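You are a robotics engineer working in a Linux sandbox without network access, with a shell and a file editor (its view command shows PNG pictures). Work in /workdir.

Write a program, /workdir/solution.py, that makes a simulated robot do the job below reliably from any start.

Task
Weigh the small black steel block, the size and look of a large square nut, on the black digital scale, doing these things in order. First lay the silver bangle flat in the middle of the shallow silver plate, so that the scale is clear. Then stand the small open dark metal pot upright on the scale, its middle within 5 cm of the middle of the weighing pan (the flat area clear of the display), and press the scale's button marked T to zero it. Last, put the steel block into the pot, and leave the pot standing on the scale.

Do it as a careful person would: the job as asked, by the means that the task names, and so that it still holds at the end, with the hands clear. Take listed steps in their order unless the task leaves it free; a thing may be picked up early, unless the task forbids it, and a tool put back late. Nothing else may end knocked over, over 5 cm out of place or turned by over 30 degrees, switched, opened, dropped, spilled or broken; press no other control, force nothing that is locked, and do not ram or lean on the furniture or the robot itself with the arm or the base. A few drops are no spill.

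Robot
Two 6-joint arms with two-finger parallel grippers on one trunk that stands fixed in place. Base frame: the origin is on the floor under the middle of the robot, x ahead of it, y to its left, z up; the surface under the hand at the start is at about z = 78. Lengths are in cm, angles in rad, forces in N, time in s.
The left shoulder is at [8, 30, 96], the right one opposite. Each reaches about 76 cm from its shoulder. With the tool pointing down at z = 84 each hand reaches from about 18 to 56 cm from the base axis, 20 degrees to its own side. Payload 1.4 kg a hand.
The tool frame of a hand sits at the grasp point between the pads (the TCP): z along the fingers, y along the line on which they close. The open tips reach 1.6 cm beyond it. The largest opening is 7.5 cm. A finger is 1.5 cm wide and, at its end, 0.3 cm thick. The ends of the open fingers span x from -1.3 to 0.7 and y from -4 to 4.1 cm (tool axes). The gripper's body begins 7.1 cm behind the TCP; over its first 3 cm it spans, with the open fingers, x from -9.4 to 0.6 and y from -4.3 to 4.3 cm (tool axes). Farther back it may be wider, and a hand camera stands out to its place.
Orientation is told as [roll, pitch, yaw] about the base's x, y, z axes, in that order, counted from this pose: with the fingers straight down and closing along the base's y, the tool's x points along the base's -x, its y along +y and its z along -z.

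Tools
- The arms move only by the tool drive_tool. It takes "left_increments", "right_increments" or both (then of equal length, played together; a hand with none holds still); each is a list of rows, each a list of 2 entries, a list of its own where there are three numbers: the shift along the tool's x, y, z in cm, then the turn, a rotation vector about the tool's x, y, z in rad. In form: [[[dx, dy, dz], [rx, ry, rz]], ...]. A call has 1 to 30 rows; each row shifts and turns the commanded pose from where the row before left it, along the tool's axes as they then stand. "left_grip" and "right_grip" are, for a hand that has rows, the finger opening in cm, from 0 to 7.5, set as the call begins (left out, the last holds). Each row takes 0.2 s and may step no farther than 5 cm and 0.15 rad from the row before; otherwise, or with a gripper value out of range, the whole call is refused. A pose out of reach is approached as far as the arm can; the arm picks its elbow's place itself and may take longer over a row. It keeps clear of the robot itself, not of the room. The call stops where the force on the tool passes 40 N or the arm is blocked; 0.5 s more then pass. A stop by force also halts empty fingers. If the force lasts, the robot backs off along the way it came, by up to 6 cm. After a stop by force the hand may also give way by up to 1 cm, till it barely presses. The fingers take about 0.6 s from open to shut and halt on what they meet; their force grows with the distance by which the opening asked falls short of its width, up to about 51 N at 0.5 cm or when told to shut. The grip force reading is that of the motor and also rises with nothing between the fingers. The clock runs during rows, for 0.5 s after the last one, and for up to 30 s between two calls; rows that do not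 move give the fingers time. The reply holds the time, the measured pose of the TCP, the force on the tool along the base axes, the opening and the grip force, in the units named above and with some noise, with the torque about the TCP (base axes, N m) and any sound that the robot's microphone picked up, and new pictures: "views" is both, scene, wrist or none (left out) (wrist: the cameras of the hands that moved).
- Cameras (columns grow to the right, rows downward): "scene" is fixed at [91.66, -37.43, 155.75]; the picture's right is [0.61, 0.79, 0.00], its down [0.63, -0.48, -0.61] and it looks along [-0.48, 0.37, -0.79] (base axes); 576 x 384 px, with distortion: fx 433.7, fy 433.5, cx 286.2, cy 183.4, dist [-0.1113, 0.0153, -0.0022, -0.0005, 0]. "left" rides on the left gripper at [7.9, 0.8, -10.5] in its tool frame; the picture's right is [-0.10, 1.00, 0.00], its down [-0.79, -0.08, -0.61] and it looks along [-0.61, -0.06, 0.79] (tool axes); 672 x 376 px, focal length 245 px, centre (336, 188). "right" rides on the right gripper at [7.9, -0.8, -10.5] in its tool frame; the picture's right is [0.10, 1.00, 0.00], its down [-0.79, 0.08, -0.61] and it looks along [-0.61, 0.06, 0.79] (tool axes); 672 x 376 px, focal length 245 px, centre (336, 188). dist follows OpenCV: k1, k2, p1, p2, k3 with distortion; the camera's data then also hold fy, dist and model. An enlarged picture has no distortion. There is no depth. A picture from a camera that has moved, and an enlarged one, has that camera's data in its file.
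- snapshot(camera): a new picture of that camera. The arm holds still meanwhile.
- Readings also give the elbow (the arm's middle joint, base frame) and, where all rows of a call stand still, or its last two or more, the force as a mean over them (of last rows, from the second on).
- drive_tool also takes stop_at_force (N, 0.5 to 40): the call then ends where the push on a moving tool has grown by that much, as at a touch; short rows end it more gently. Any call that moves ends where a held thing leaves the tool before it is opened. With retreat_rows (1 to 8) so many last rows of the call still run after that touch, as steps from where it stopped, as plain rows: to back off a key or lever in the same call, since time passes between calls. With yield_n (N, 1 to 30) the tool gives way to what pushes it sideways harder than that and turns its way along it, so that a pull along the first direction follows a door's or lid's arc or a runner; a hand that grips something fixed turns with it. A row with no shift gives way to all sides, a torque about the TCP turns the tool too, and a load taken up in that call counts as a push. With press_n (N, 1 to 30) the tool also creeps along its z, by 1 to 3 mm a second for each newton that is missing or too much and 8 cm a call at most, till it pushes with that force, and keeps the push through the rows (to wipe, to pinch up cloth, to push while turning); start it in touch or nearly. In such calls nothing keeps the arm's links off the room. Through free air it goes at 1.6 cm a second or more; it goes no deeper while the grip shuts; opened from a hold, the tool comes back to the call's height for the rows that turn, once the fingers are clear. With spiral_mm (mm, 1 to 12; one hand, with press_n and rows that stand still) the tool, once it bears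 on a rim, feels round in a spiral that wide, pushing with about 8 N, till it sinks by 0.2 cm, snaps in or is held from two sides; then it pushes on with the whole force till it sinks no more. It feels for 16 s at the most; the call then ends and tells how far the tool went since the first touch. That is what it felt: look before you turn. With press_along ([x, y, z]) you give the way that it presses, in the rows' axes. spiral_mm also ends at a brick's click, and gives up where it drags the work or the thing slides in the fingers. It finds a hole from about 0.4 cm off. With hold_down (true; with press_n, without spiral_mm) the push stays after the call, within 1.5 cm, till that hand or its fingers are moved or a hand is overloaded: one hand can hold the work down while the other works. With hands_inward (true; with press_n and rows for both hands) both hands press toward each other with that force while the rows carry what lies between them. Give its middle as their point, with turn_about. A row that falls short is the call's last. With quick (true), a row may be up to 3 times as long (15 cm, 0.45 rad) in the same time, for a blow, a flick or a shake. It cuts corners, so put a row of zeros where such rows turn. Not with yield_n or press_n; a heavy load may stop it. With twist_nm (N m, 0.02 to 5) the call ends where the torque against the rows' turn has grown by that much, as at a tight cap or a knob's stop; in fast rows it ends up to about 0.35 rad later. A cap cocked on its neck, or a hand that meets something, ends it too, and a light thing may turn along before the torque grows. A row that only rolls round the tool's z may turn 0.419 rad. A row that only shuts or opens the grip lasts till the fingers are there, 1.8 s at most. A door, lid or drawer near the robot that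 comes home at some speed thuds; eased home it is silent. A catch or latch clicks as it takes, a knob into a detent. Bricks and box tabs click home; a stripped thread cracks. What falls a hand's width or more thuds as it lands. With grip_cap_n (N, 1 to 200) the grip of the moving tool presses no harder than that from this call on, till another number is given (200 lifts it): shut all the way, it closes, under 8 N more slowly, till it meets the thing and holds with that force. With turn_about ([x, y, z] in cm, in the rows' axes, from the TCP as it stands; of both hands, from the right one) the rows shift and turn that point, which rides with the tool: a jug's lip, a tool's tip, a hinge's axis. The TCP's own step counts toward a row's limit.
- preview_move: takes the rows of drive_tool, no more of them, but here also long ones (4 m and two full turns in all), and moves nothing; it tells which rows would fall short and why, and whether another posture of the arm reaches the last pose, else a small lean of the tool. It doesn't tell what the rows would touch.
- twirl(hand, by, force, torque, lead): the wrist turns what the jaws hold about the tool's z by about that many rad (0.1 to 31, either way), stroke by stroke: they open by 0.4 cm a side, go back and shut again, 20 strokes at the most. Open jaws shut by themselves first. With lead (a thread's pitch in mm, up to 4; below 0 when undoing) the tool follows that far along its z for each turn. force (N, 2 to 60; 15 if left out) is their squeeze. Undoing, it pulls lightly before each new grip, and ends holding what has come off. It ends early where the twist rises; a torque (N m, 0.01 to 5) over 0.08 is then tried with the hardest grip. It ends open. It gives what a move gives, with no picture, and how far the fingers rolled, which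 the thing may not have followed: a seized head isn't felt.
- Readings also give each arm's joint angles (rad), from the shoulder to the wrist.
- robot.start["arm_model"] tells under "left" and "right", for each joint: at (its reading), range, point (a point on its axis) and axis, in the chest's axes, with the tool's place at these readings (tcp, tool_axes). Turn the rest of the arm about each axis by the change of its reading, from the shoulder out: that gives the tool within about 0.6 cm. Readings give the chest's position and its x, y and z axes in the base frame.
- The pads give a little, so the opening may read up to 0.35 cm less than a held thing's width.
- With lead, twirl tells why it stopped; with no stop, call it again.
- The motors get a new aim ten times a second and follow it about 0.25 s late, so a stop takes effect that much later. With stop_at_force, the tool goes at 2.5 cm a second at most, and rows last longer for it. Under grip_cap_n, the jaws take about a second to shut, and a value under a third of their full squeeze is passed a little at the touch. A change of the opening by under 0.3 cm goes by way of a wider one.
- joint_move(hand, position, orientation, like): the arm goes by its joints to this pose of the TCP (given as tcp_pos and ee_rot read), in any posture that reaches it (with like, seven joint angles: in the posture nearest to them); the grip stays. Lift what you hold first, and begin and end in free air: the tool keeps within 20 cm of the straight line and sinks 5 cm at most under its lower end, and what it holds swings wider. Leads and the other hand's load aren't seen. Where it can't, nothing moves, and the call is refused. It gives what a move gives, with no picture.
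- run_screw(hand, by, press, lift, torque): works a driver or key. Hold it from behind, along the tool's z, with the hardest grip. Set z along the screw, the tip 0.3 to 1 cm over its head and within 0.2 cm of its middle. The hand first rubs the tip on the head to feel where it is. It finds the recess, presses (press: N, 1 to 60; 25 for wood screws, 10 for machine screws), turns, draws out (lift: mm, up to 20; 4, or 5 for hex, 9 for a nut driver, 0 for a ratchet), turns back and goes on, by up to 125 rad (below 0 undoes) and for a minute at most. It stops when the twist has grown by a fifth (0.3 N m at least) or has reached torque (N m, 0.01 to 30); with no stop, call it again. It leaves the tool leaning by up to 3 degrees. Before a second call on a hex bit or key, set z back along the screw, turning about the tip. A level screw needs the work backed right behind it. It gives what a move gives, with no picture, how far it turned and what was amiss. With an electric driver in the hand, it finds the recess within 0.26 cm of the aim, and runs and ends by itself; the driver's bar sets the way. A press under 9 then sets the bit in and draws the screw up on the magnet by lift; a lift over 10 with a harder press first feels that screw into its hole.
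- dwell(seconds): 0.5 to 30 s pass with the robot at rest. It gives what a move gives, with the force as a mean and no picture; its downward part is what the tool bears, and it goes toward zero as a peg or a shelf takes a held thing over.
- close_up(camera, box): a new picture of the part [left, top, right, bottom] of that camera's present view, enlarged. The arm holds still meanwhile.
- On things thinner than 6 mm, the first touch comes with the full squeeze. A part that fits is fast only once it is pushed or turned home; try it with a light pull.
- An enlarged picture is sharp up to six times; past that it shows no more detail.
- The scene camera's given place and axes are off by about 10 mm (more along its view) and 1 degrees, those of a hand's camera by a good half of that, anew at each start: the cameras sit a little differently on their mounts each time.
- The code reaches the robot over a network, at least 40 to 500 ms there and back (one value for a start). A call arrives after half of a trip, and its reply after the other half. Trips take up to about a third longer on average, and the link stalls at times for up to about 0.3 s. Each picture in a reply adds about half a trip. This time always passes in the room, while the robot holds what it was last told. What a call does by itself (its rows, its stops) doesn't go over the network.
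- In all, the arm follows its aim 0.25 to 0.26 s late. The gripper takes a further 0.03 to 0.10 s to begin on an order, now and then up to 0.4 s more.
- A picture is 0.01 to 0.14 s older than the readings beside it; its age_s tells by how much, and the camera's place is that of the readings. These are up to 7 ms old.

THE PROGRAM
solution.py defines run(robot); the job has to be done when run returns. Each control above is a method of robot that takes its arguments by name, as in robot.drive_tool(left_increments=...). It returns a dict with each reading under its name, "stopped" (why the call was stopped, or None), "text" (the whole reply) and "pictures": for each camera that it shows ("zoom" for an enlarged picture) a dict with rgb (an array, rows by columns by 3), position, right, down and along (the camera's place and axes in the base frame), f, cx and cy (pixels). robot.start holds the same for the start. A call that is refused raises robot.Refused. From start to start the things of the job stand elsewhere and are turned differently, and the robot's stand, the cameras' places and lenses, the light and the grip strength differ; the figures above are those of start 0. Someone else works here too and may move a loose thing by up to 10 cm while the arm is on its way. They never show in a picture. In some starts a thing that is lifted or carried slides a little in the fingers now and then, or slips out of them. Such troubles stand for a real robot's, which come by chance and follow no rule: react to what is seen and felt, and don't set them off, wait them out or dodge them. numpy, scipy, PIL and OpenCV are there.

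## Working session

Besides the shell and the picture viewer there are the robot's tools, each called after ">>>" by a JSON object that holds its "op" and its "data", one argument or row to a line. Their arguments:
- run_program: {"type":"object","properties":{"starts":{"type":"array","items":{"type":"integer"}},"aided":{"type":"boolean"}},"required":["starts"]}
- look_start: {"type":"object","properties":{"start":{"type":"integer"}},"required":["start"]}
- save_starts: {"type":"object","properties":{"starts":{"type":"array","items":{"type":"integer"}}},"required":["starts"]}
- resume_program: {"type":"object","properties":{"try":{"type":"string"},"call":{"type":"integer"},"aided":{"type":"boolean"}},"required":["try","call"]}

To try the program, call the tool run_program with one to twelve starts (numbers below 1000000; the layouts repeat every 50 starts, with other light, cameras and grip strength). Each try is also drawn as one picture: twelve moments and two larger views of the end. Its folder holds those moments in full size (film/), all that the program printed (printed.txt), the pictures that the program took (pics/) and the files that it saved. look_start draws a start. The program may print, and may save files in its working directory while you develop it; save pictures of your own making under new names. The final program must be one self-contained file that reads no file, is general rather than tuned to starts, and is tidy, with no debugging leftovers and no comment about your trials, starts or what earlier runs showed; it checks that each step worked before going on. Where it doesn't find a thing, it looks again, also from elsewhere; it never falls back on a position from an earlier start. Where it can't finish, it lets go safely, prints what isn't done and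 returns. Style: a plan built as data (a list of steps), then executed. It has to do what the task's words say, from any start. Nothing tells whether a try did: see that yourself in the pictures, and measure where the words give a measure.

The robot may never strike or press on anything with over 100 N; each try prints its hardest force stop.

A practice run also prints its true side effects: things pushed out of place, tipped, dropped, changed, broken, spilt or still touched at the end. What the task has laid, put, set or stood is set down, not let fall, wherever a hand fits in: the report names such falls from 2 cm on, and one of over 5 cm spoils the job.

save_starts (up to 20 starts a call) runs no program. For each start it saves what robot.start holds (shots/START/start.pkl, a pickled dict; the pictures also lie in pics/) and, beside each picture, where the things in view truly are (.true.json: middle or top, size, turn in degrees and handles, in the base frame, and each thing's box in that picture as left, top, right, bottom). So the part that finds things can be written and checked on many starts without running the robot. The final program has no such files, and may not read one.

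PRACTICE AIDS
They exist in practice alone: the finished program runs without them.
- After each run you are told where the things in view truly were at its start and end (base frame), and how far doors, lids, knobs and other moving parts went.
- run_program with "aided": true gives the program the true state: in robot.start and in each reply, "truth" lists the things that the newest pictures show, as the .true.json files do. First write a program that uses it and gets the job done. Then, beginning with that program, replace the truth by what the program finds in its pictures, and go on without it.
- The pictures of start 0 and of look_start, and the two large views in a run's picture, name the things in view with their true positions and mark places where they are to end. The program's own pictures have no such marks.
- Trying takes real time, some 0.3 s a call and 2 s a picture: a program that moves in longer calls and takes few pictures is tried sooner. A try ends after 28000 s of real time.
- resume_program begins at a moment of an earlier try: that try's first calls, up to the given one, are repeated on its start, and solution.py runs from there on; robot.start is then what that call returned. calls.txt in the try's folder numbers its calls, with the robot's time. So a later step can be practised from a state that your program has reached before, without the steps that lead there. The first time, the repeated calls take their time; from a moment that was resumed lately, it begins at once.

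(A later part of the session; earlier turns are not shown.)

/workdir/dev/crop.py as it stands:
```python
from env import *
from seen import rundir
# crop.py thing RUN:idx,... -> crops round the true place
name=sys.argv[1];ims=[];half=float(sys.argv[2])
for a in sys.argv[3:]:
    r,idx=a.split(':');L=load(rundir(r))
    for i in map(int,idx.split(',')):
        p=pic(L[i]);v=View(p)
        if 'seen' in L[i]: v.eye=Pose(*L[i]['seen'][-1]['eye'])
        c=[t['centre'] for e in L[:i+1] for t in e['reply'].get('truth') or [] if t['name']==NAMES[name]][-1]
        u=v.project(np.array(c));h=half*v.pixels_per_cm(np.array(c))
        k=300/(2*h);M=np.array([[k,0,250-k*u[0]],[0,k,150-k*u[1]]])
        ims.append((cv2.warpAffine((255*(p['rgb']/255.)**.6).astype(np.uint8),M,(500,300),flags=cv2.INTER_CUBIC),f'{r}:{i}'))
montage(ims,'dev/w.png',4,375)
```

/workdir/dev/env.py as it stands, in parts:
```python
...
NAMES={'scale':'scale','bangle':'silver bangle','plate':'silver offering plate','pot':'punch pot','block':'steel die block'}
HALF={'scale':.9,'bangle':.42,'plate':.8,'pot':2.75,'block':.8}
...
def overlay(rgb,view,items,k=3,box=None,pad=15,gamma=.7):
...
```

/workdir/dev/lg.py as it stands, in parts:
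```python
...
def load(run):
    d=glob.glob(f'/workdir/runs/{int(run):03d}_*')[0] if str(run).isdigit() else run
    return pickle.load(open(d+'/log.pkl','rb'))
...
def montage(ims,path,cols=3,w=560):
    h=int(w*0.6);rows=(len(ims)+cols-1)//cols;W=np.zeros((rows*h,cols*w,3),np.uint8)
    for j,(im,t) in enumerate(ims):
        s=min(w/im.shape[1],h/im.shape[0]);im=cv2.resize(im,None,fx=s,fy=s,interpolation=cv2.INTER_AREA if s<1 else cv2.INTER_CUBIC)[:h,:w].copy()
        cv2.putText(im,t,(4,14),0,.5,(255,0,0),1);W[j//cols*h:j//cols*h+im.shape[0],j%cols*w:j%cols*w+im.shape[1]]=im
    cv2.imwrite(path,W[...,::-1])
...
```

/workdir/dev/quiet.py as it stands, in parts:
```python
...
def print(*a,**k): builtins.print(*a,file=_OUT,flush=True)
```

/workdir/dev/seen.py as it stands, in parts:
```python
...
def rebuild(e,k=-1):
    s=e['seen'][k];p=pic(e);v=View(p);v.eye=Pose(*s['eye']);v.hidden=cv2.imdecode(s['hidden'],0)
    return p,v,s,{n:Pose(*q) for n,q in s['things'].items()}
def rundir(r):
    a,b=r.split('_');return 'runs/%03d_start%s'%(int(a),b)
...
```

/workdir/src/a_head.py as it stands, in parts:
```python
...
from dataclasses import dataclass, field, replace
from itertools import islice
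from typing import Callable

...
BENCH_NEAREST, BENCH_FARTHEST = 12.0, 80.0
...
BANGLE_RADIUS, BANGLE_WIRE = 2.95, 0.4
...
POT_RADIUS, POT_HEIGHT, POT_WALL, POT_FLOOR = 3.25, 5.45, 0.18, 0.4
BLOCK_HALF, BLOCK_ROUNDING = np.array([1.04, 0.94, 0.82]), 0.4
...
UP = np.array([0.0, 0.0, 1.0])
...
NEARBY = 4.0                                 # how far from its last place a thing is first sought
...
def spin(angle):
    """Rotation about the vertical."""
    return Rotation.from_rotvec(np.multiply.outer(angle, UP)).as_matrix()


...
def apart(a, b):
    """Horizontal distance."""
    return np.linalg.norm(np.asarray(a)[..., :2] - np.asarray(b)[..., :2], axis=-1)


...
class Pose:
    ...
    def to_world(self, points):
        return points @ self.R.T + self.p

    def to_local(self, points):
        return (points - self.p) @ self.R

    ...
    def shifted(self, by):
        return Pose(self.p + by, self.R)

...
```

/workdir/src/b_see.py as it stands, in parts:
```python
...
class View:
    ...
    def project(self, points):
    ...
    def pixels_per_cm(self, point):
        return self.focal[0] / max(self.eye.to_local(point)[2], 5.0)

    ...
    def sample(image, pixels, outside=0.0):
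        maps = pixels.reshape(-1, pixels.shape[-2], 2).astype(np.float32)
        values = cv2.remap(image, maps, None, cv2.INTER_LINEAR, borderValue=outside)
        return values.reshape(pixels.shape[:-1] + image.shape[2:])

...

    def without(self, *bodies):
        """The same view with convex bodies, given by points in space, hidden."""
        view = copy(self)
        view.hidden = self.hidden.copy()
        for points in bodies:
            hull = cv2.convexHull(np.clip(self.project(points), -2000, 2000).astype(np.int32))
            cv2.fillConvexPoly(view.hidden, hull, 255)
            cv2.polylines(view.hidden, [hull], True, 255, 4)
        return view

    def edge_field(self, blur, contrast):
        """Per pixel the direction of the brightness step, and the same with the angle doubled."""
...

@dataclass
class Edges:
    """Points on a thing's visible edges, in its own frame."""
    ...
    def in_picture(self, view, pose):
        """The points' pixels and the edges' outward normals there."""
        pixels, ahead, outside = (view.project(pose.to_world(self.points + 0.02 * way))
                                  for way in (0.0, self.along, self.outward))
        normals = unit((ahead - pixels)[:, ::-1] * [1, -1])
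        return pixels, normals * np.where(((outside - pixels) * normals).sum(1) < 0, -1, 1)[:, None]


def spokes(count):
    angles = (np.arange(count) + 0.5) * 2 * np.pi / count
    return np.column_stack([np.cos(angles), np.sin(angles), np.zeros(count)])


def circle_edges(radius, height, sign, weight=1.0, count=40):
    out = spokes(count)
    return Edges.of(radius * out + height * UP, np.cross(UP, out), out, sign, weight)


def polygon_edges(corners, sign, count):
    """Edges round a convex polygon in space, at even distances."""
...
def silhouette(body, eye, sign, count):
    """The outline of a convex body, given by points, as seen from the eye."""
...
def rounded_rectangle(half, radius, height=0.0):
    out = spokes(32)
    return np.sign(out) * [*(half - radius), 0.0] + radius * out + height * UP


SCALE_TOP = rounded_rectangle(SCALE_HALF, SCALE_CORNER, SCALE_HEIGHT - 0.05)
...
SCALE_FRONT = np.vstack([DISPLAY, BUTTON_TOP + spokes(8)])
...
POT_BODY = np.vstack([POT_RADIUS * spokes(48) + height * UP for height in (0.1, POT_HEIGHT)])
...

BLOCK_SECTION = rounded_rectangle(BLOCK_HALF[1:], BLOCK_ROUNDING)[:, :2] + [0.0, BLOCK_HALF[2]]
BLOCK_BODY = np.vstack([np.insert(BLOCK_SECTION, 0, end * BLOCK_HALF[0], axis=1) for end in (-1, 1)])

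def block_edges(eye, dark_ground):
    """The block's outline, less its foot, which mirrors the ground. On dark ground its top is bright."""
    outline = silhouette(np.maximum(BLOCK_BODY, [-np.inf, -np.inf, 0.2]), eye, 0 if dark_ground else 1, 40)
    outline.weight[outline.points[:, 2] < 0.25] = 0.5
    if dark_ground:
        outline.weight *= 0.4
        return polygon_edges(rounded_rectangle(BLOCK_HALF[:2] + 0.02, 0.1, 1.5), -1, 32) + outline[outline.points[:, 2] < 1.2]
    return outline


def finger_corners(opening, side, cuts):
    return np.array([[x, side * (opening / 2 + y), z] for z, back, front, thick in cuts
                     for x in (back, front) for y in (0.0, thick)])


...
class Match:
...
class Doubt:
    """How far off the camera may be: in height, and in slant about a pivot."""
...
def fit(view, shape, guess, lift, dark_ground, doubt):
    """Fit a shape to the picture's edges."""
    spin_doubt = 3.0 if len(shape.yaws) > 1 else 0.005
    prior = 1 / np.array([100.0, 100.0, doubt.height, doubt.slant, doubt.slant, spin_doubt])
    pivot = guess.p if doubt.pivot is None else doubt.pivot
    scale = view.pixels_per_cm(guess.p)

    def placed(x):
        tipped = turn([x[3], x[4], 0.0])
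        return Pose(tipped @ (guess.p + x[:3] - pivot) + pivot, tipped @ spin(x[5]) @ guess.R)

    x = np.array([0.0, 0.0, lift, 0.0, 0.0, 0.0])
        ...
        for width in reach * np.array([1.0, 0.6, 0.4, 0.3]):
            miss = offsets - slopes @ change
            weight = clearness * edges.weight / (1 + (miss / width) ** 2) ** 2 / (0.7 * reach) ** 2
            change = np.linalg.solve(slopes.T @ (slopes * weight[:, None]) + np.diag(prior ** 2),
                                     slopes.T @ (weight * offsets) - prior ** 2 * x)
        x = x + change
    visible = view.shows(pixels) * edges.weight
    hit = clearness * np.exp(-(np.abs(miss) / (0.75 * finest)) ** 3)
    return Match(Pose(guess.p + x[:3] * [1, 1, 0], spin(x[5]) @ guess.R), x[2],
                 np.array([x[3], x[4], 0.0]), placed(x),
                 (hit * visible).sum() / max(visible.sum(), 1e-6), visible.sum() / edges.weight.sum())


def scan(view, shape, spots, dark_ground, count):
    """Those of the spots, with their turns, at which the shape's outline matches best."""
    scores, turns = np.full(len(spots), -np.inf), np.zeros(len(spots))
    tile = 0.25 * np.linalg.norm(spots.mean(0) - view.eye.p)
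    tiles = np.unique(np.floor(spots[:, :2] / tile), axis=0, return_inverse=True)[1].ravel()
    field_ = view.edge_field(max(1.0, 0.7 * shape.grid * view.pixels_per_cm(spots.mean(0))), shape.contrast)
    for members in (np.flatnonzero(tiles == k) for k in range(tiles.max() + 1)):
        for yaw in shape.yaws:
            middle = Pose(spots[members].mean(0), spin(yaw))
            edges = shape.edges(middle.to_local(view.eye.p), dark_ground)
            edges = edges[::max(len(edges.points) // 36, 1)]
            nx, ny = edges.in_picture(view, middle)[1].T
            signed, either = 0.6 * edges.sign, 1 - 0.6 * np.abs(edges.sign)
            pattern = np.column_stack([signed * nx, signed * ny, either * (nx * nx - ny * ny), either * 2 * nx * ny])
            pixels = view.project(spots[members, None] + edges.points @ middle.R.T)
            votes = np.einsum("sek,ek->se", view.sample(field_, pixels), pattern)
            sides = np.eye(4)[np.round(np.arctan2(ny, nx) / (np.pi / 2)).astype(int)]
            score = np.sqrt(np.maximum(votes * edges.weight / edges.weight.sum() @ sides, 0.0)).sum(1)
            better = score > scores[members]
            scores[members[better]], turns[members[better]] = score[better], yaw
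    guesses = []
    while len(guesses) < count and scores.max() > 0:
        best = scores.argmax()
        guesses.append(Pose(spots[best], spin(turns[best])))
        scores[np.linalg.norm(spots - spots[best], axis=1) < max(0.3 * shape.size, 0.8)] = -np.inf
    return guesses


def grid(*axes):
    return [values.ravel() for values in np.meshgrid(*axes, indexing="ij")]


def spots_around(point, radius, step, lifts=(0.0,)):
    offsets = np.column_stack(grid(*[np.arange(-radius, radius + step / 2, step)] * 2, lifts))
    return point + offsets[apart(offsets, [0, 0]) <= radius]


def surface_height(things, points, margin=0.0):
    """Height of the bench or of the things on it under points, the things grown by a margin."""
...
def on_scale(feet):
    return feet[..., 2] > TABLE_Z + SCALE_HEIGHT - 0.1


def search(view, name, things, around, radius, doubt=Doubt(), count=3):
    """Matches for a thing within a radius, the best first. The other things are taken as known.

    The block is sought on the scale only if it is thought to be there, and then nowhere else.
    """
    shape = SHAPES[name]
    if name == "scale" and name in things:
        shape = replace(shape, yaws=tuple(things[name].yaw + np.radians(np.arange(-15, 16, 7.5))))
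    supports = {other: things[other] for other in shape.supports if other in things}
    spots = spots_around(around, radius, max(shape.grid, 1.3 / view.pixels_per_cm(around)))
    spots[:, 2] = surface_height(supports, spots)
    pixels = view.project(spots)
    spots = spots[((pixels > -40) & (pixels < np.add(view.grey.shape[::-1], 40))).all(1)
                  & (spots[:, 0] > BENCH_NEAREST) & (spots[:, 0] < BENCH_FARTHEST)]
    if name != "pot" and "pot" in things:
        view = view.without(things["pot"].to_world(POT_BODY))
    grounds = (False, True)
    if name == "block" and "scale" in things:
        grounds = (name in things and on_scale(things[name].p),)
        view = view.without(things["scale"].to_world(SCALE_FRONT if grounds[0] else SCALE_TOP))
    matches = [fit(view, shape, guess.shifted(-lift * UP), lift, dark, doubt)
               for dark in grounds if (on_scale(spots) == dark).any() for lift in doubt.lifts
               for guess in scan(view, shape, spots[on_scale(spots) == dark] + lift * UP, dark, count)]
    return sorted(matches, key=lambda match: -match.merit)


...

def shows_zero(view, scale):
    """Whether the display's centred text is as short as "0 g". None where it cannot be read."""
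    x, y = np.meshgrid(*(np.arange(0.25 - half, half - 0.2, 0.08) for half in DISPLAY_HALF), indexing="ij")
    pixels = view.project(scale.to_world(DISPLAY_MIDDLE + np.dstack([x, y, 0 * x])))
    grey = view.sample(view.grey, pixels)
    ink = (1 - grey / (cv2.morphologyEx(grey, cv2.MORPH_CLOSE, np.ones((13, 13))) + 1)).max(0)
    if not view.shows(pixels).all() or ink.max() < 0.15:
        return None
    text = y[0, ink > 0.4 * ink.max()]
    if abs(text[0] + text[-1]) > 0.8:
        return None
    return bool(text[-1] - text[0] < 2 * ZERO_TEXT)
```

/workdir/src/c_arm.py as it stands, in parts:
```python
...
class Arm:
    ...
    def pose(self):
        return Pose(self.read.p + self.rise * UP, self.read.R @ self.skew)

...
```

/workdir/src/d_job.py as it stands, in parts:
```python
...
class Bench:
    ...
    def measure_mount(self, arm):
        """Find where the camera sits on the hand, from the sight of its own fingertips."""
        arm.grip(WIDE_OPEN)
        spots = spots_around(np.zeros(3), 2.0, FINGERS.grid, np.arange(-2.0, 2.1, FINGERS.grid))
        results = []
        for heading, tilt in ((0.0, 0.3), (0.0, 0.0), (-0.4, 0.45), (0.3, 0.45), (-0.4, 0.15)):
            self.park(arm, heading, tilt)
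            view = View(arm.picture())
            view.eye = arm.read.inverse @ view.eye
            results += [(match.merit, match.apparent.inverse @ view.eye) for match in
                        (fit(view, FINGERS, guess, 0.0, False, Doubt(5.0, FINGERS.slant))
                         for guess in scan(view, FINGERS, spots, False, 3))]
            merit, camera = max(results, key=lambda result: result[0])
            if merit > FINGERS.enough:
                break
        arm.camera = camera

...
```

View /workdir/dev/w.png

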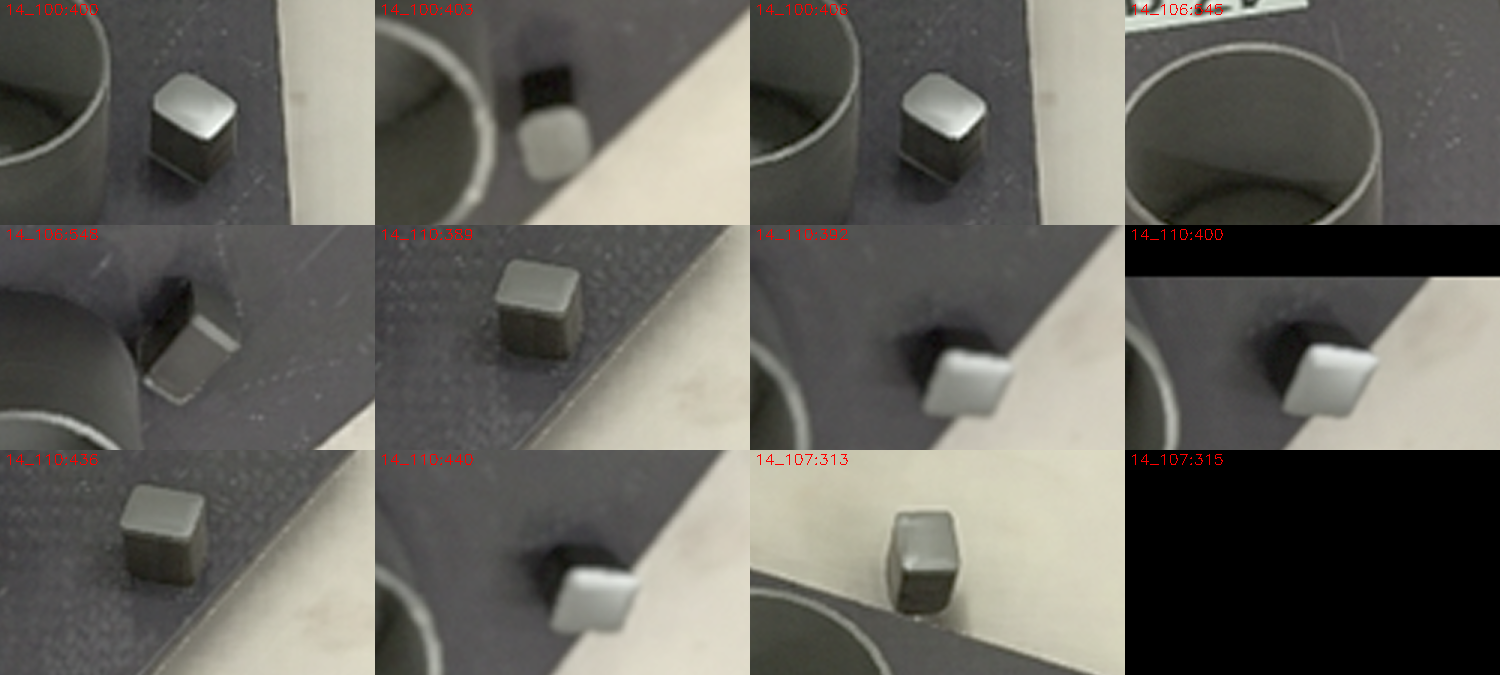

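```bash
cd /workdir && cp -r src dev/src_v12 && python3 - <<'E'
import re
p='src/b_see.py';s=open(p).read()
def rep(a,b):
    global s
    assert s.count(a)==1,(s.count(a),a);s=s.replace(a,b)

rep('''    def without(self, *bodies):
        """The same view with convex bodies, given by points in space, hidden."""
        view = copy(self)
        view.hidden = self.hidden.copy()
        for points in bodies:
            hull = cv2.convexHull(np.clip(self.project(points), -2000, 2000).astype(np.int32))
            cv2.fillConvexPoly(view.hidden, hull, 255)
            cv2.polylines(view.hidden, [hull], True, 255, 4)
        return view
''','''    def without(self, *bodies, outside=False):
        """The same view with convex bodies, given by points in space, hidden, or else all round them."""
        cover = np.full_like(self.hidden, 255 * outside)
        for points in bodies:
            hull = cv2.convexHull(np.clip(self.project(points), -2000, 2000).astype(np.int32))
            cv2.fillConvexPoly(cover, hull, 0 if outside else 255)
            cv2.polylines(cover, [hull], True, 255, 4)
        view = copy(self)
        view.hidden = self.hidden | cover
        return view
''')

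rep('''BLOCK_SECTION = ''','''def upset_pot_edges(eye, dark_ground):
    """The pot against mixed ground, with its mouth where that faces the eye."""
    wall = silhouette(POT_BODY, eye, 0, 60)
    wall.weight[:] = 0.6
    return wall + circle_edges(POT_RADIUS - POT_WALL, POT_HEIGHT, 1) if eye[2] > POT_HEIGHT + 2 else wall


BLOCK_SECTION = ''')

rep(s[s.index('def block_edges'):s.index('def finger_corners')],'''def block_edges(eye, dark_ground, axes=(0, 1, 2)):
    """The block's outline, less its foot, which mirrors the ground. On dark ground its top is bright.

    The axes tell which of its own directions lie along x, y and z.
    """
    half = BLOCK_HALF[list(axes)]
    body = (BLOCK_BODY - BLOCK_HALF[2] * UP)[:, axes] + half[2] * UP
    outline = silhouette(np.maximum(body, [-np.inf, -np.inf, 0.2]), eye, 0 if dark_ground else 1, 40)
    outline.weight[outline.points[:, 2] < 0.25] = 0.5
    if not dark_ground:
        return outline
    outline.weight *= 0.4
    top = rounded_rectangle(half[:2] + 0.02, 0.1 if axes[2] else BLOCK_ROUNDING, 2 * half[2] - 0.14)
    return polygon_edges(top, -1, 32) + outline[outline.points[:, 2] < top[0, 2] - 0.3]


''')

rep(s[s.index('@dataclass\nclass Shape'):s.index('@dataclass\nclass Match')],'''def attitudes(yaws, leans=(0.0,)):
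    """Rotations that lean a thing forward and then turn it, from angles in degrees."""
    return Rotation.from_euler("yz", np.column_stack(grid(leans, yaws)), degrees=True).as_matrix()


@dataclass
class Shape:
    edges: Callable          # (eye in the thing's frame, on dark ground) -> Edges
    size: float              # half its width
    grid: float              # step of the search
    contrast: float          # relative change of brightness per pixel that makes a clear edge
    enough: float            # part of the edges in view that must be found
    slant: float             # how far its look may correct the slant of the hand
    supports: tuple = ()     # what it may rest on, other than the bench
    turns: np.ndarray = field(default_factory=lambda: attitudes([0.0]))     # to be searched
    trust: float = 0.0       # how much less is enough at the place where it was last seen
    sole: np.ndarray = None  # the points on which it may rest, if it does not stand level


SHAPES = {
    "scale": Shape(scale_edges, 14.0, 1.0, 0.08, 0.6, 0.05, (), attitudes(np.arange(-90, 90, 7.5))),
    "plate": Shape(plate_edges, 8.0, 0.5, 0.025, 0.55, 0.03),
    "pot": Shape(pot_edges, 5.0, 0.3, 0.04, 0.52, 0.03, ("scale",)),
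    "bangle": Shape(bangle_edges, 3.5, 0.25, 0.05, 0.48, 0.005, ("scale", "plate")),
    "block": Shape(block_edges, 1.5, 0.2, 0.08, 0.68, 0.002, ("plate", "scale"),
                   attitudes(np.arange(0, 180, 30)), 0.16),
}
# How things may also lie after a mishap: leaning on an edge, or on another side.
ALL_ROUND = np.arange(0, 360, 22.5)
UPSET_SHAPES = {
    "pot": [replace(SHAPES["pot"], edges=upset_pot_edges, turns=attitudes(ALL_ROUND, (16, 22, 28, 34, 40)),
                    sole=np.vstack([radius * spokes(16) for radius in np.linspace(0.8, POT_RADIUS, 5)])),
            replace(SHAPES["pot"], edges=upset_pot_edges, turns=attitudes(np.arange(0, 360, 15), (90,)),
                    sole=POT_BODY[::4])],
    "bangle": [replace(SHAPES["bangle"], turns=attitudes(ALL_ROUND, (8, 14, 20, 27)),
                       sole=BANGLE_RADIUS * spokes(24))],
    "block": [replace(SHAPES["block"], edges=partial(block_edges, axes=axes))
              for axes in ((0, 2, 1), (2, 1, 0))],
}
FINGERS = Shape(finger_edges, 4.0, 0.2, 0.1, 0.8, 0.005)


''')

rep('''    """Fit a shape to the picture's edges."""
    spin_doubt = 3.0 if len(shape.yaws) > 1 else 0.005
''','''    """Fit a shape to the picture's edges. One that is not level tells nothing about the camera."""
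    level = shape.sole is None
    doubt = doubt if level else Doubt(doubt.height + 0.1, 0.05)
    spin_doubt = 3.0 if level and len(shape.turns) > 1 else 0.005
''')
rep('''    return Match(Pose(guess.p + x[:3] * [1, 1, 0], spin(x[5]) @ guess.R), x[2],
                 np.array([x[3], x[4], 0.0]), placed(x),
                 (hit * visible).sum() / max(visible.sum(), 1e-6), visible.sum() / edges.weight.sum())
''','''    error = x * [0, 0, 1, 1, 1, 0] * level
    return Match(placed(x - error), error[2], np.array([*error[3:5], 0.0]), placed(x),
                 (hit * visible).sum() / max(visible.sum(), 1e-6), visible.sum() / edges.weight.sum())
''')

rep(s[s.index('def scan('):s.index('def spots_around')],'''def scan(view, shape, spots, turns, dark_ground, count):
    """Of the spots, each with the number of its turn, those at which the outline matches best."""
    scores = np.zeros(len(spots))
    tiles = np.floor(spots[:, :2] / (0.25 * np.linalg.norm(spots.mean(0) - view.eye.p)))
    groups = tiles @ [1e6, 1e3] + turns
    field_ = view.edge_field(max(1.0, 0.7 * shape.grid * view.pixels_per_cm(spots.mean(0))), shape.contrast)
    for members in (np.flatnonzero(groups == group) for group in np.unique(groups)):
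        middle = Pose(spots[members].mean(0), shape.turns[turns[members[0]]])
        edges = shape.edges(middle.to_local(view.eye.p), dark_ground)
        edges = edges[::max(len(edges.points) // 36, 1)]
        nx, ny = edges.in_picture(view, middle)[1].T
        signed, either = 0.6 * edges.sign, 1 - 0.6 * np.abs(edges.sign)
        pattern = np.column_stack([signed * nx, signed * ny, either * (nx * nx - ny * ny), either * 2 * nx * ny])
        pixels = view.project(spots[members, None] + edges.points @ middle.R.T)
        votes = np.einsum("sek,ek->se", view.sample(field_, pixels), pattern)
        sides = np.eye(4)[np.round(np.arctan2(ny, nx) / (np.pi / 2)).astype(int)]
        scores[members] = np.sqrt(np.maximum(votes * edges.weight / edges.weight.sum() @ sides, 0.0)).sum(1)
    guesses = []
    while len(guesses) < count and scores.max() > 0:
        best = scores.argmax()
        guesses.append(Pose(spots[best], shape.turns[turns[best]]))
        scores[np.linalg.norm(spots - spots[best], axis=1) < max(0.3 * shape.size, 0.8)] = 0.0
    return guesses


''')
rep('''def spokes(count):''','''def grid(*axes):
    return [values.ravel() for values in np.meshgrid(*axes, indexing="ij")]


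def spokes(count):''')

rep(s[s.index('def search('):s.index('def shows_zero')],'''def restings(shape, supports, spots):
    """The places over the spots at which a shape would rest, and the numbers of their turns."""
    if shape.sole is None:
        heights = np.tile(surface_height(supports, spots), (len(shape.turns), 1))
        turns, chosen = np.nonzero(heights)
    else:
        soles = shape.sole @ np.swapaxes(shape.turns, 1, 2)
        heights = np.array([(surface_height(supports, spots[:, None] + sole) - sole[:, 2]).max(1)
                            for sole in soles])
        upright = surface_height(supports, spots[:, None] + shape.sole).max(1) - shape.sole[:, 2].min()
        lying = shape.turns[0, 2, 2] < 0.5
        turns, chosen = np.nonzero((heights < heights.min(0) + 0.2) & (lying | (heights < upright + 0.1)))
    return np.column_stack([spots[chosen, :2], heights[turns, chosen]]), turns


def search(view, name, things, around, radius, doubt=Doubt(), count=3, upset=False):
    """Matches for a thing within a radius, the best first. The other things are taken as known.

    The block is sought on the scale only if it is thought to be there, and then nowhere else.
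    """
    shape = SHAPES[name]
    if name == "scale" and name in things:
        shape = replace(shape, turns=things[name].R @ attitudes(np.arange(-15, 16, 7.5)))
    supports = {other: things[other] for other in shape.supports if other in things}
    spots = spots_around(around, radius, max(shape.grid, 1.3 / view.pixels_per_cm(around)))
    spots[:, 2] = surface_height(supports, spots)
    pixels = view.project(spots)
    spots = spots[((pixels > -40) & (pixels < np.add(view.grey.shape[::-1], 40))).all(1)
                  & (spots[:, 0] > BENCH_NEAREST) & (spots[:, 0] < BENCH_FARTHEST)]
    if name != "pot" and "pot" in things:
        view = view.without(things["pot"].to_world(POT_BODY))
    grounds = (False, True)
    if name == "block" and "scale" in things:
        grounds = (name in things and bool(on_scale(things[name].p)),)
        view = view.without(things["scale"].to_world(SCALE_TOP), outside=grounds[0])
        view = view.without(things["scale"].to_world(SCALE_FRONT))
    matches = []
    for form, dark in product([shape, *UPSET_SHAPES.get(name, [])] if upset else [shape], grounds):
        places, turns = restings(form, supports, spots[on_scale(spots) == dark])
        matches += [fit(view, form, guess.shifted(-lift * UP), lift, dark, doubt)
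                    for lift in doubt.lifts if len(places)
                    for guess in scan(view, form, places + lift * UP, turns, dark, count)]
    return sorted(matches, key=lambda match: -match.merit)


def best_match(view, name, things, around, radius, doubt=Doubt(), upset=False):
    """The best match close by. Unless it is a clear one, a clearly better one farther off wins."""
    shape = SHAPES[name]
    best, to_beat = None, shape.enough
    for reach in sorted({min(NEARBY, radius), radius}):
        for match in search(view, name, things, around, reach, doubt, upset=upset)[:1]:
            expected = not best and name in things and apart(match.pose.p, things[name].p) < 1.5
            if match.merit + expected * shape.trust > to_beat:
                best, to_beat = match, max(match.merit, shape.enough) + 0.12
        if to_beat > 0.92:
            break
    return best


''')
open(p,'w').write(s)

p='src/a_head.py';s=open(p).read()
rep('from itertools import islice\n','from functools import partial\nfrom itertools import islice, product\n')
open(p,'w').write(s)

p='src/d_job.py';s=open(p).read()
rep("scan(view, FINGERS, spots, False, 3)","scan(view, FINGERS, spots, np.zeros(len(spots), int), False, 3)")
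open(p,'w').write(s)
E
cat > dev/t_up.py <<'E'
from env import *
from seen import rundir,rebuild
# t_up.py RUN_START:name:from[:to] -> re-run logged searches with upset shapes
ims=[]
for a in sys.argv[1:]:
    r,name,lo,hi=a.split(':');L=load(rundir(r))
    for i in range(int(lo),min(int(hi),len(L))):
        ks=[k for k,s in enumerate(L[i].get('seen',[])) if s['name']==name]
        if not ks: continue
        p,v,s,things=rebuild(L[i],ks[-1])
        T=[t for e in L[:i+1] for t in e['reply'].get('truth') or [] if t['name']==NAMES[name]][-1]
        t0=time.time();M=search(v,name,things,s['around'],s['radius'],Doubt(*s['doubt']),upset=s['radius']<30);t0=time.time()-t0
        if not M: continue
        m=M[0];c=m.pose.to_world(HALF[name]*UP);err=c-T['centre']
        o=max([q.merit for q in M if apart(q.pose.to_world(HALF[name]*UP),c)>1]+[0])
        print(r,i,list(L[i]['reply']['pictures'])[0],'r%.0f'%s['radius'],'was %.2f now %.2f v%.2f n%.2f'%(s['best'][2] if s['best'] else 0,m.merit,m.visible,o),'err',err,'tilt %.0f/%d'%(np.degrees(m.pose.tilt),T['tilt']),'dir %.0f'%np.degrees(np.arctan2(*m.pose.R[1::-1,2])),'%.1fs'%t0)
E
python3 dev/t_up.py 14_103:bangle:55:90 14_114:pot:160:240 14_118:pot:150:200
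```

```text
14_103 56 zoom r4 was 0.17 now 0.17 v1.00 n0.16 err [-18.37 -19.35   0.92] tilt 0/10 dir 0 0.4s
14_103 57 scene r58 was 0.50 now 0.50 v1.00 n0.33 err [-0.13 -0.08 -0.31] tilt 0/10 dir 0 0.7s
14_103 58 zoom r4 was 0.61 now 0.78 v1.00 n0.00 err [ 0.23 -0.44  0.71] tilt 11/10 dir 62 0.3s
14_103 64 left r13 was 0.36 now 0.49 v1.00 n0.36 err [-0.17 -0.08  0.3 ] tilt 13/10 dir 53 3.2s
14_103 66 left r20 was 0.45 now 0.50 v1.00 n0.45 err [-0.3  -0.12  0.41] tilt 10/10 dir 46 5.5s
14_103 71 zoom r4 was 0.60 now 0.78 v1.00 n0.00 err [ 0.21 -0.42  0.71] tilt 11/10 dir 62 0.3s
14_103 77 left r13 was 0.37 now 0.45 v1.00 n0.37 err [-0.19 -0.07  0.28] tilt 14/10 dir 50 2.6s
14_103 79 left r20 was 0.46 now 0.48 v1.00 n0.46 err [-0.48 -0.23  0.56] tilt 7/10 dir 35 5.2s
14_103 84 zoom r4 was 0.60 now 0.80 v1.00 n0.00 err [ 0.16 -0.35  0.56] tilt 9/10 dir 64 0.4s
14_114 161 right r2 was 0.81 now 0.81 v0.56 n0.17 err [-0.06  0.35  0.05] tilt 0/0 dir 0 0.3s
14_114 174 zoom r4 was 0.09 now 0.25 v1.00 n0.21 err [ 3.01 -2.88 -0.68] tilt 91/30 dir 45 0.5s
14_114 175 scene r58 was 0.54 now 0.54 v1.00 n0.44 err [ 9.87 39.57 -1.15] tilt 0/30 dir 0 0.9s
14_114 176 zoom r4 was 0.45 now 0.56 v1.00 n0.55 err [ 7.22 41.13 -0.63] tilt 89/30 dir -135 0.6s
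14_114 177 zoom r4 was 0.32 now 0.42 v1.00 n0.29 err [-16.22  19.2   -0.65] tilt 90/30 dir -90 0.8s
14_114 180 right r15 was 0.54 now 0.91 v1.00 n0.51 err [-0.27  0.47 -0.01] tilt 33/30 dir -89 17.1s
14_114 188 right r13 was 0.46 now 0.90 v1.00 n0.51 err [-0.18  0.62  0.2 ] tilt 30/30 dir -89 12.8s
14_114 190 right r20 was 0.71 now 0.90 v1.00 n0.71 err [-0.2   0.63 -0.04] tilt 31/30 dir -89 24.9s
14_114 193 right r13 was 0.43 now 0.86 v1.00 n0.55 err [-0.2   0.66  1.71] tilt 31/30 dir -88 14.2s
14_114 197 right r13 was 0.37 now 0.79 v0.98 n0.56 err [-0.21  0.55  1.64] tilt 28/28 dir -90 15.1s
14_114 209 zoom r4 was 0.32 now 0.72 v1.00 n0.58 err [ 0.17 -0.19  0.04] tilt 23/24 dir -85 1.1s
14_114 210 scene r58 was 0.54 now 0.54 v1.00 n0.44 err [ 9.98 40.17 -0.95] tilt 0/24 dir 0 1.2s
14_114 211 zoom r4 was 0.46 now 0.57 v1.00 n0.55 err [ 7.2  39.31 -0.46] tilt 90/24 dir -150 0.7s
14_114 212 zoom r4 was 0.34 now 0.42 v1.00 n0.29 err [-16.09  19.81  -0.45] tilt 90/24 dir -90 0.8s
14_114 215 right r15 was 0.65 now 0.76 v1.00 n0.45 err [-0.3   0.61  1.2 ] tilt 22/24 dir -91 18.2s
14_114 223 right r13 was 0.41 now 0.87 v1.00 n0.52 err [-0.34  0.83  0.7 ] tilt 25/24 dir -87 16.1s
14_114 225 right r20 was 0.79 now 0.84 v1.00 n0.59 err [-0.44  0.95  0.38] tilt 26/24 dir -88 24.9s
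14_114 228 right r13 was 0.45 now 0.90 v1.00 n0.50 err [-0.38  0.84  1.46] tilt 26/24 dir -86 13.4s
14_114 232 right r13 was 0.38 now 0.81 v0.97 n0.55 err [-0.27  0.63  1.4 ] tilt 25/24 dir -87 11.5s
14_118 152 right r2 was 0.83 now 0.83 v0.56 n0.31 err [ 0.04  1.21 -0.05] tilt 0/0 dir 0 0.3s
14_118 164 zoom r4 was 0.43 now 0.61 v1.00 n0.50 err [ 0.52 -1.29 -0.59] tilt 91/27 dir -90 0.4s
14_118 165 scene r58 was 0.56 now 0.56 v1.00 n0.53 err [-0.21 -1.18 -1.05] tilt 0/27 dir 0 0.6s
14_118 166 zoom r4 was 0.58 now 0.73 v1.00 n0.50 err [-0.16 -0.61  0.4 ] tilt 33/27 dir -0 0.6s
14_118 173 right r13 was 0.38 now 0.90 v1.00 n0.50 err [-0.13  1.2  -0.23] tilt 28/27 dir 2 9.2s
14_118 175 right r20 was 0.43 now 0.88 v1.00 n0.55 err [-0.12  1.13 -0.3 ] tilt 29/27 dir 3 17.1s
14_118 179 zoom r4 was 0.58 now 0.76 v1.00 n0.52 err [-0.01 -0.62  0.14] tilt 28/27 dir -0 0.6s
14_118 186 right r13 was 0.36 now 0.91 v1.00 n0.53 err [-0.13  1.18 -0.24] tilt 28/27 dir 3 9.5s
14_118 188 right r20 was 0.44 now 0.89 v1.00 n0.55 err [-0.09  1.13 -0.31] tilt 29/27 dir 3 18.5s
14_118 192 zoom r4 was 0.58 now 0.77 v1.00 n0.51 err [-0.07 -0.6   0.44] tilt 32/27 dir -0 0.6s
14_118 199 right r13 was 0.38 now 0.90 v1.00 n0.51 err [-0.11  1.19 -0.19] tilt 28/27 dir 3 10.1s
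```

```bash
cd /workdir && python3 dev/crop.py bangle 5 14_103:58,64,66,77; python3 dev/t_up.py 14_100:block:400:410 14_106:block:545:552 14_107:block:320:345 14_110:block:390:445
```

```text
14_100 403 right r14 was 0.56 now 0.84 v0.82 n0.62 err [ 0.4   0.01 -0.3 ] tilt 0/90 dir 0 2.1s
14_100 404 zoom r4 was 0.48 now 0.52 v0.45 n0.28 err [ 1.12 -2.1  -0.3 ] tilt 0/90 dir 0 0.5s
14_100 405 scene r58 was 0.74 now 0.74 v1.00 n0.52 err [ 0.26  0.05 -0.3 ] tilt 0/90 dir 0 0.5s
14_100 406 zoom r4 was 0.49 now 0.92 v1.00 n0.48 err [ 0.4   0.12 -0.3 ] tilt 0/90 dir 0 0.6s
14_106 548 right r14 was 0.58 now 0.64 v0.99 n0.60 err [ 0.17  0.27 -0.2 ] tilt 0/90 dir 0 1.5s
14_106 549 zoom r4 was 0.14 now 0.21 v0.43 n0.15 err [ 1.99 -5.5  -0.2 ] tilt 0/90 dir 0 0.4s
14_106 550 scene r58 was 0.58 now 0.58 v1.00 n0.49 err [11.89 -3.37 -0.2 ] tilt 0/90 dir 0 0.6s
14_106 551 zoom r4 was 0.52 now 0.56 v0.90 n0.52 err [13.27 -1.67 -0.2 ] tilt 0/90 dir 0 0.4s
14_107 320 scene r58 was 0.68 now 0.68 v1.00 n0.68 err [-29.71 -45.04  -0.3 ] tilt 0/90 dir 0 3.6s
14_107 321 zoom r4 was 0.49 now 0.49 v1.00 n0.46 err [-30.44 -48.98  -0.3 ] tilt 0/90 dir 0 0.2s
14_107 322 zoom r4 was 0.53 now 0.55 v1.00 n0.53 err [-30.9  -48.94  -0.3 ] tilt 0/90 dir 0 0.2s
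14_107 323 zoom r4 was 0.63 now 0.63 v1.00 n0.55 err [-20.38 -49.52  -0.3 ] tilt 0/90 dir 0 0.3s
14_107 326 left r15 was 0.75 now 0.84 v0.52 n0.51 err [-0.53 -0.29 -0.3 ] tilt 0/90 dir 0 1.5s
14_107 332 left r13 was 0.52 now 0.67 v1.00 n0.33 err [ 0.03 -0.28 -0.3 ] tilt 0/90 dir 0 1.4s
14_107 335 left r13 was 0.59 now 0.68 v1.00 n0.50 err [ 0.09 -0.25 -0.3 ] tilt 0/90 dir 0 1.3s
14_107 338 left r13 was 0.65 now 0.65 v0.51 n0.51 err [ 3.18 -2.56 -0.3 ] tilt 0/90 dir 0 1.3s
14_107 340 left r20 was 0.59 now 0.73 v1.00 n0.38 err [-0.4  -0.28 -0.3 ] tilt 0/90 dir 0 2.0s
14_107 343 left r13 was 0.51 now 0.57 v0.72 n0.55 err [ 3.04 -1.71 -0.3 ] tilt 0/90 dir 0 1.2s
14_110 392 right r14 was 0.72 now 0.83 v0.56 n0.75 err [ 0.51  1.13 -0.3 ] tilt 0/90 dir 0 1.3s
14_110 398 right r13 was 0.58 now 0.47 v0.69 n0.43 err [11.14 -4.97 -0.3 ] tilt 0/90 dir 0 1.0s
14_110 400 right r20 was 0.65 now 0.84 v0.58 n0.65 err [ 0.52  0.78 -0.3 ] tilt 0/90 dir 0 1.2s
14_110 403 right r13 was 0.33 now 0.53 v0.72 n0.41 err [11.14 -5.24 -0.3 ] tilt 0/90 dir 0 1.0s
14_110 406 right r13 was 0.31 now 0.34 v1.00 n0.31 err [ 4.84 -2.6  -0.3 ] tilt 0/90 dir 0 1.2s
14_110 425 right r2 was 0.04 now 0.04 v0.35 n0.03 err [ 9.07 -4.27 -0.3 ] tilt 0/90 dir 0 0.3s
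14_110 434 zoom r4 was 0.50 now 0.50 v0.93 n0.47 err [12.55 -7.76 -0.3 ] tilt 0/90 dir 0 0.3s
14_110 435 scene r58 was 0.86 now 0.86 v0.99 n0.40 err [-0.87 -1.38 -0.3 ] tilt 0/90 dir 0 0.3s
14_110 436 zoom r4 was 0.66 now 0.90 v1.00 n0.00 err [-0.55 -1.16 -0.3 ] tilt 0/90 dir 0 0.3s
14_110 440 right r14 was 0.57 now 0.77 v0.95 n0.72 err [10.14 -5.54 -0.3 ] tilt 0/90 dir 0 1.5s
14_110 441 zoom r4 was 0.23 now 0.23 v0.42 n0.19 err [ 6.6 -8.5 -0.3] tilt 0/90 dir 0 0.4s
14_110 442 scene r58 was 0.87 now 0.87 v1.00 n0.39 err [-0.87 -1.37 -0.3 ] tilt 0/90 dir 0 0.4s
14_110 443 zoom r4 was 0.68 now 0.90 v1.00 n0.00 err [-0.55 -1.16 -0.3 ] tilt 0/90 dir 0 0.4s
```

View /workdir/dev/w.png

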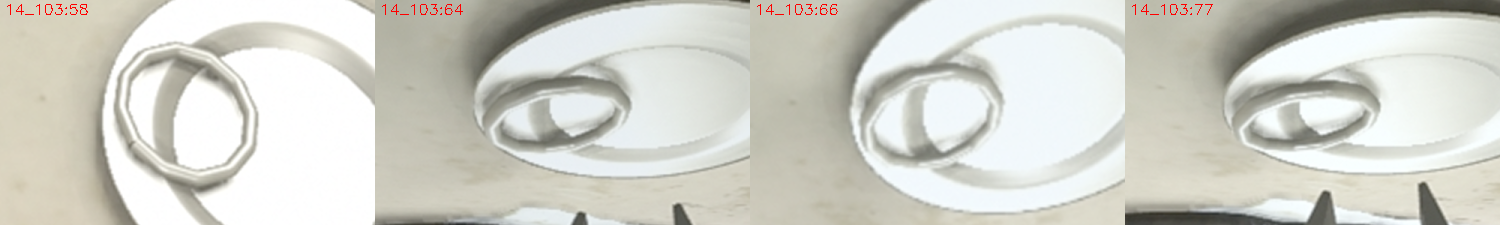

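```bash
cd /workdir && cat > dev/ov.py <<'E'
from env import *
import env
from seen import rundir,rebuild
_fit=env.fit
def f2(view,shape,guess,lift,dark,doubt):
    m=_fit(view,shape,guess,lift,dark,doubt);m.form=shape;m.dark=dark;m.view=view;return m
env.fit=f2
ims=[]
for a in sys.argv[1:]:
    r,name,idx=a.split(':');L=load(rundir(r))
    for i in map(int,idx.split(',')):
        k=[k for k,s in enumerate(L[i].get('seen',[])) if s['name']==name][-1]
        p,v,s,things=rebuild(L[i],k)
        m=search(v,name,things,s['around'],s['radius'],Doubt(*s['doubt']),upset=True)[0]
        SHAPES['x']=m.form;rgb=p['rgb'].copy();rgb[m.view.hidden>0,2]=120
        ims.append((overlay(rgb,v,[('x',m.apparent,m.dark)],pad=18,gamma=.6),f'{r}:{i} {m.merit:.2f}'))
montage(ims,'dev/w.png',4,375)
E
python3 dev/ov.py 14_110:block:440,400,398 14_107:block:332,335,338,343 14_106:block:548
```

```text
(no output)
```

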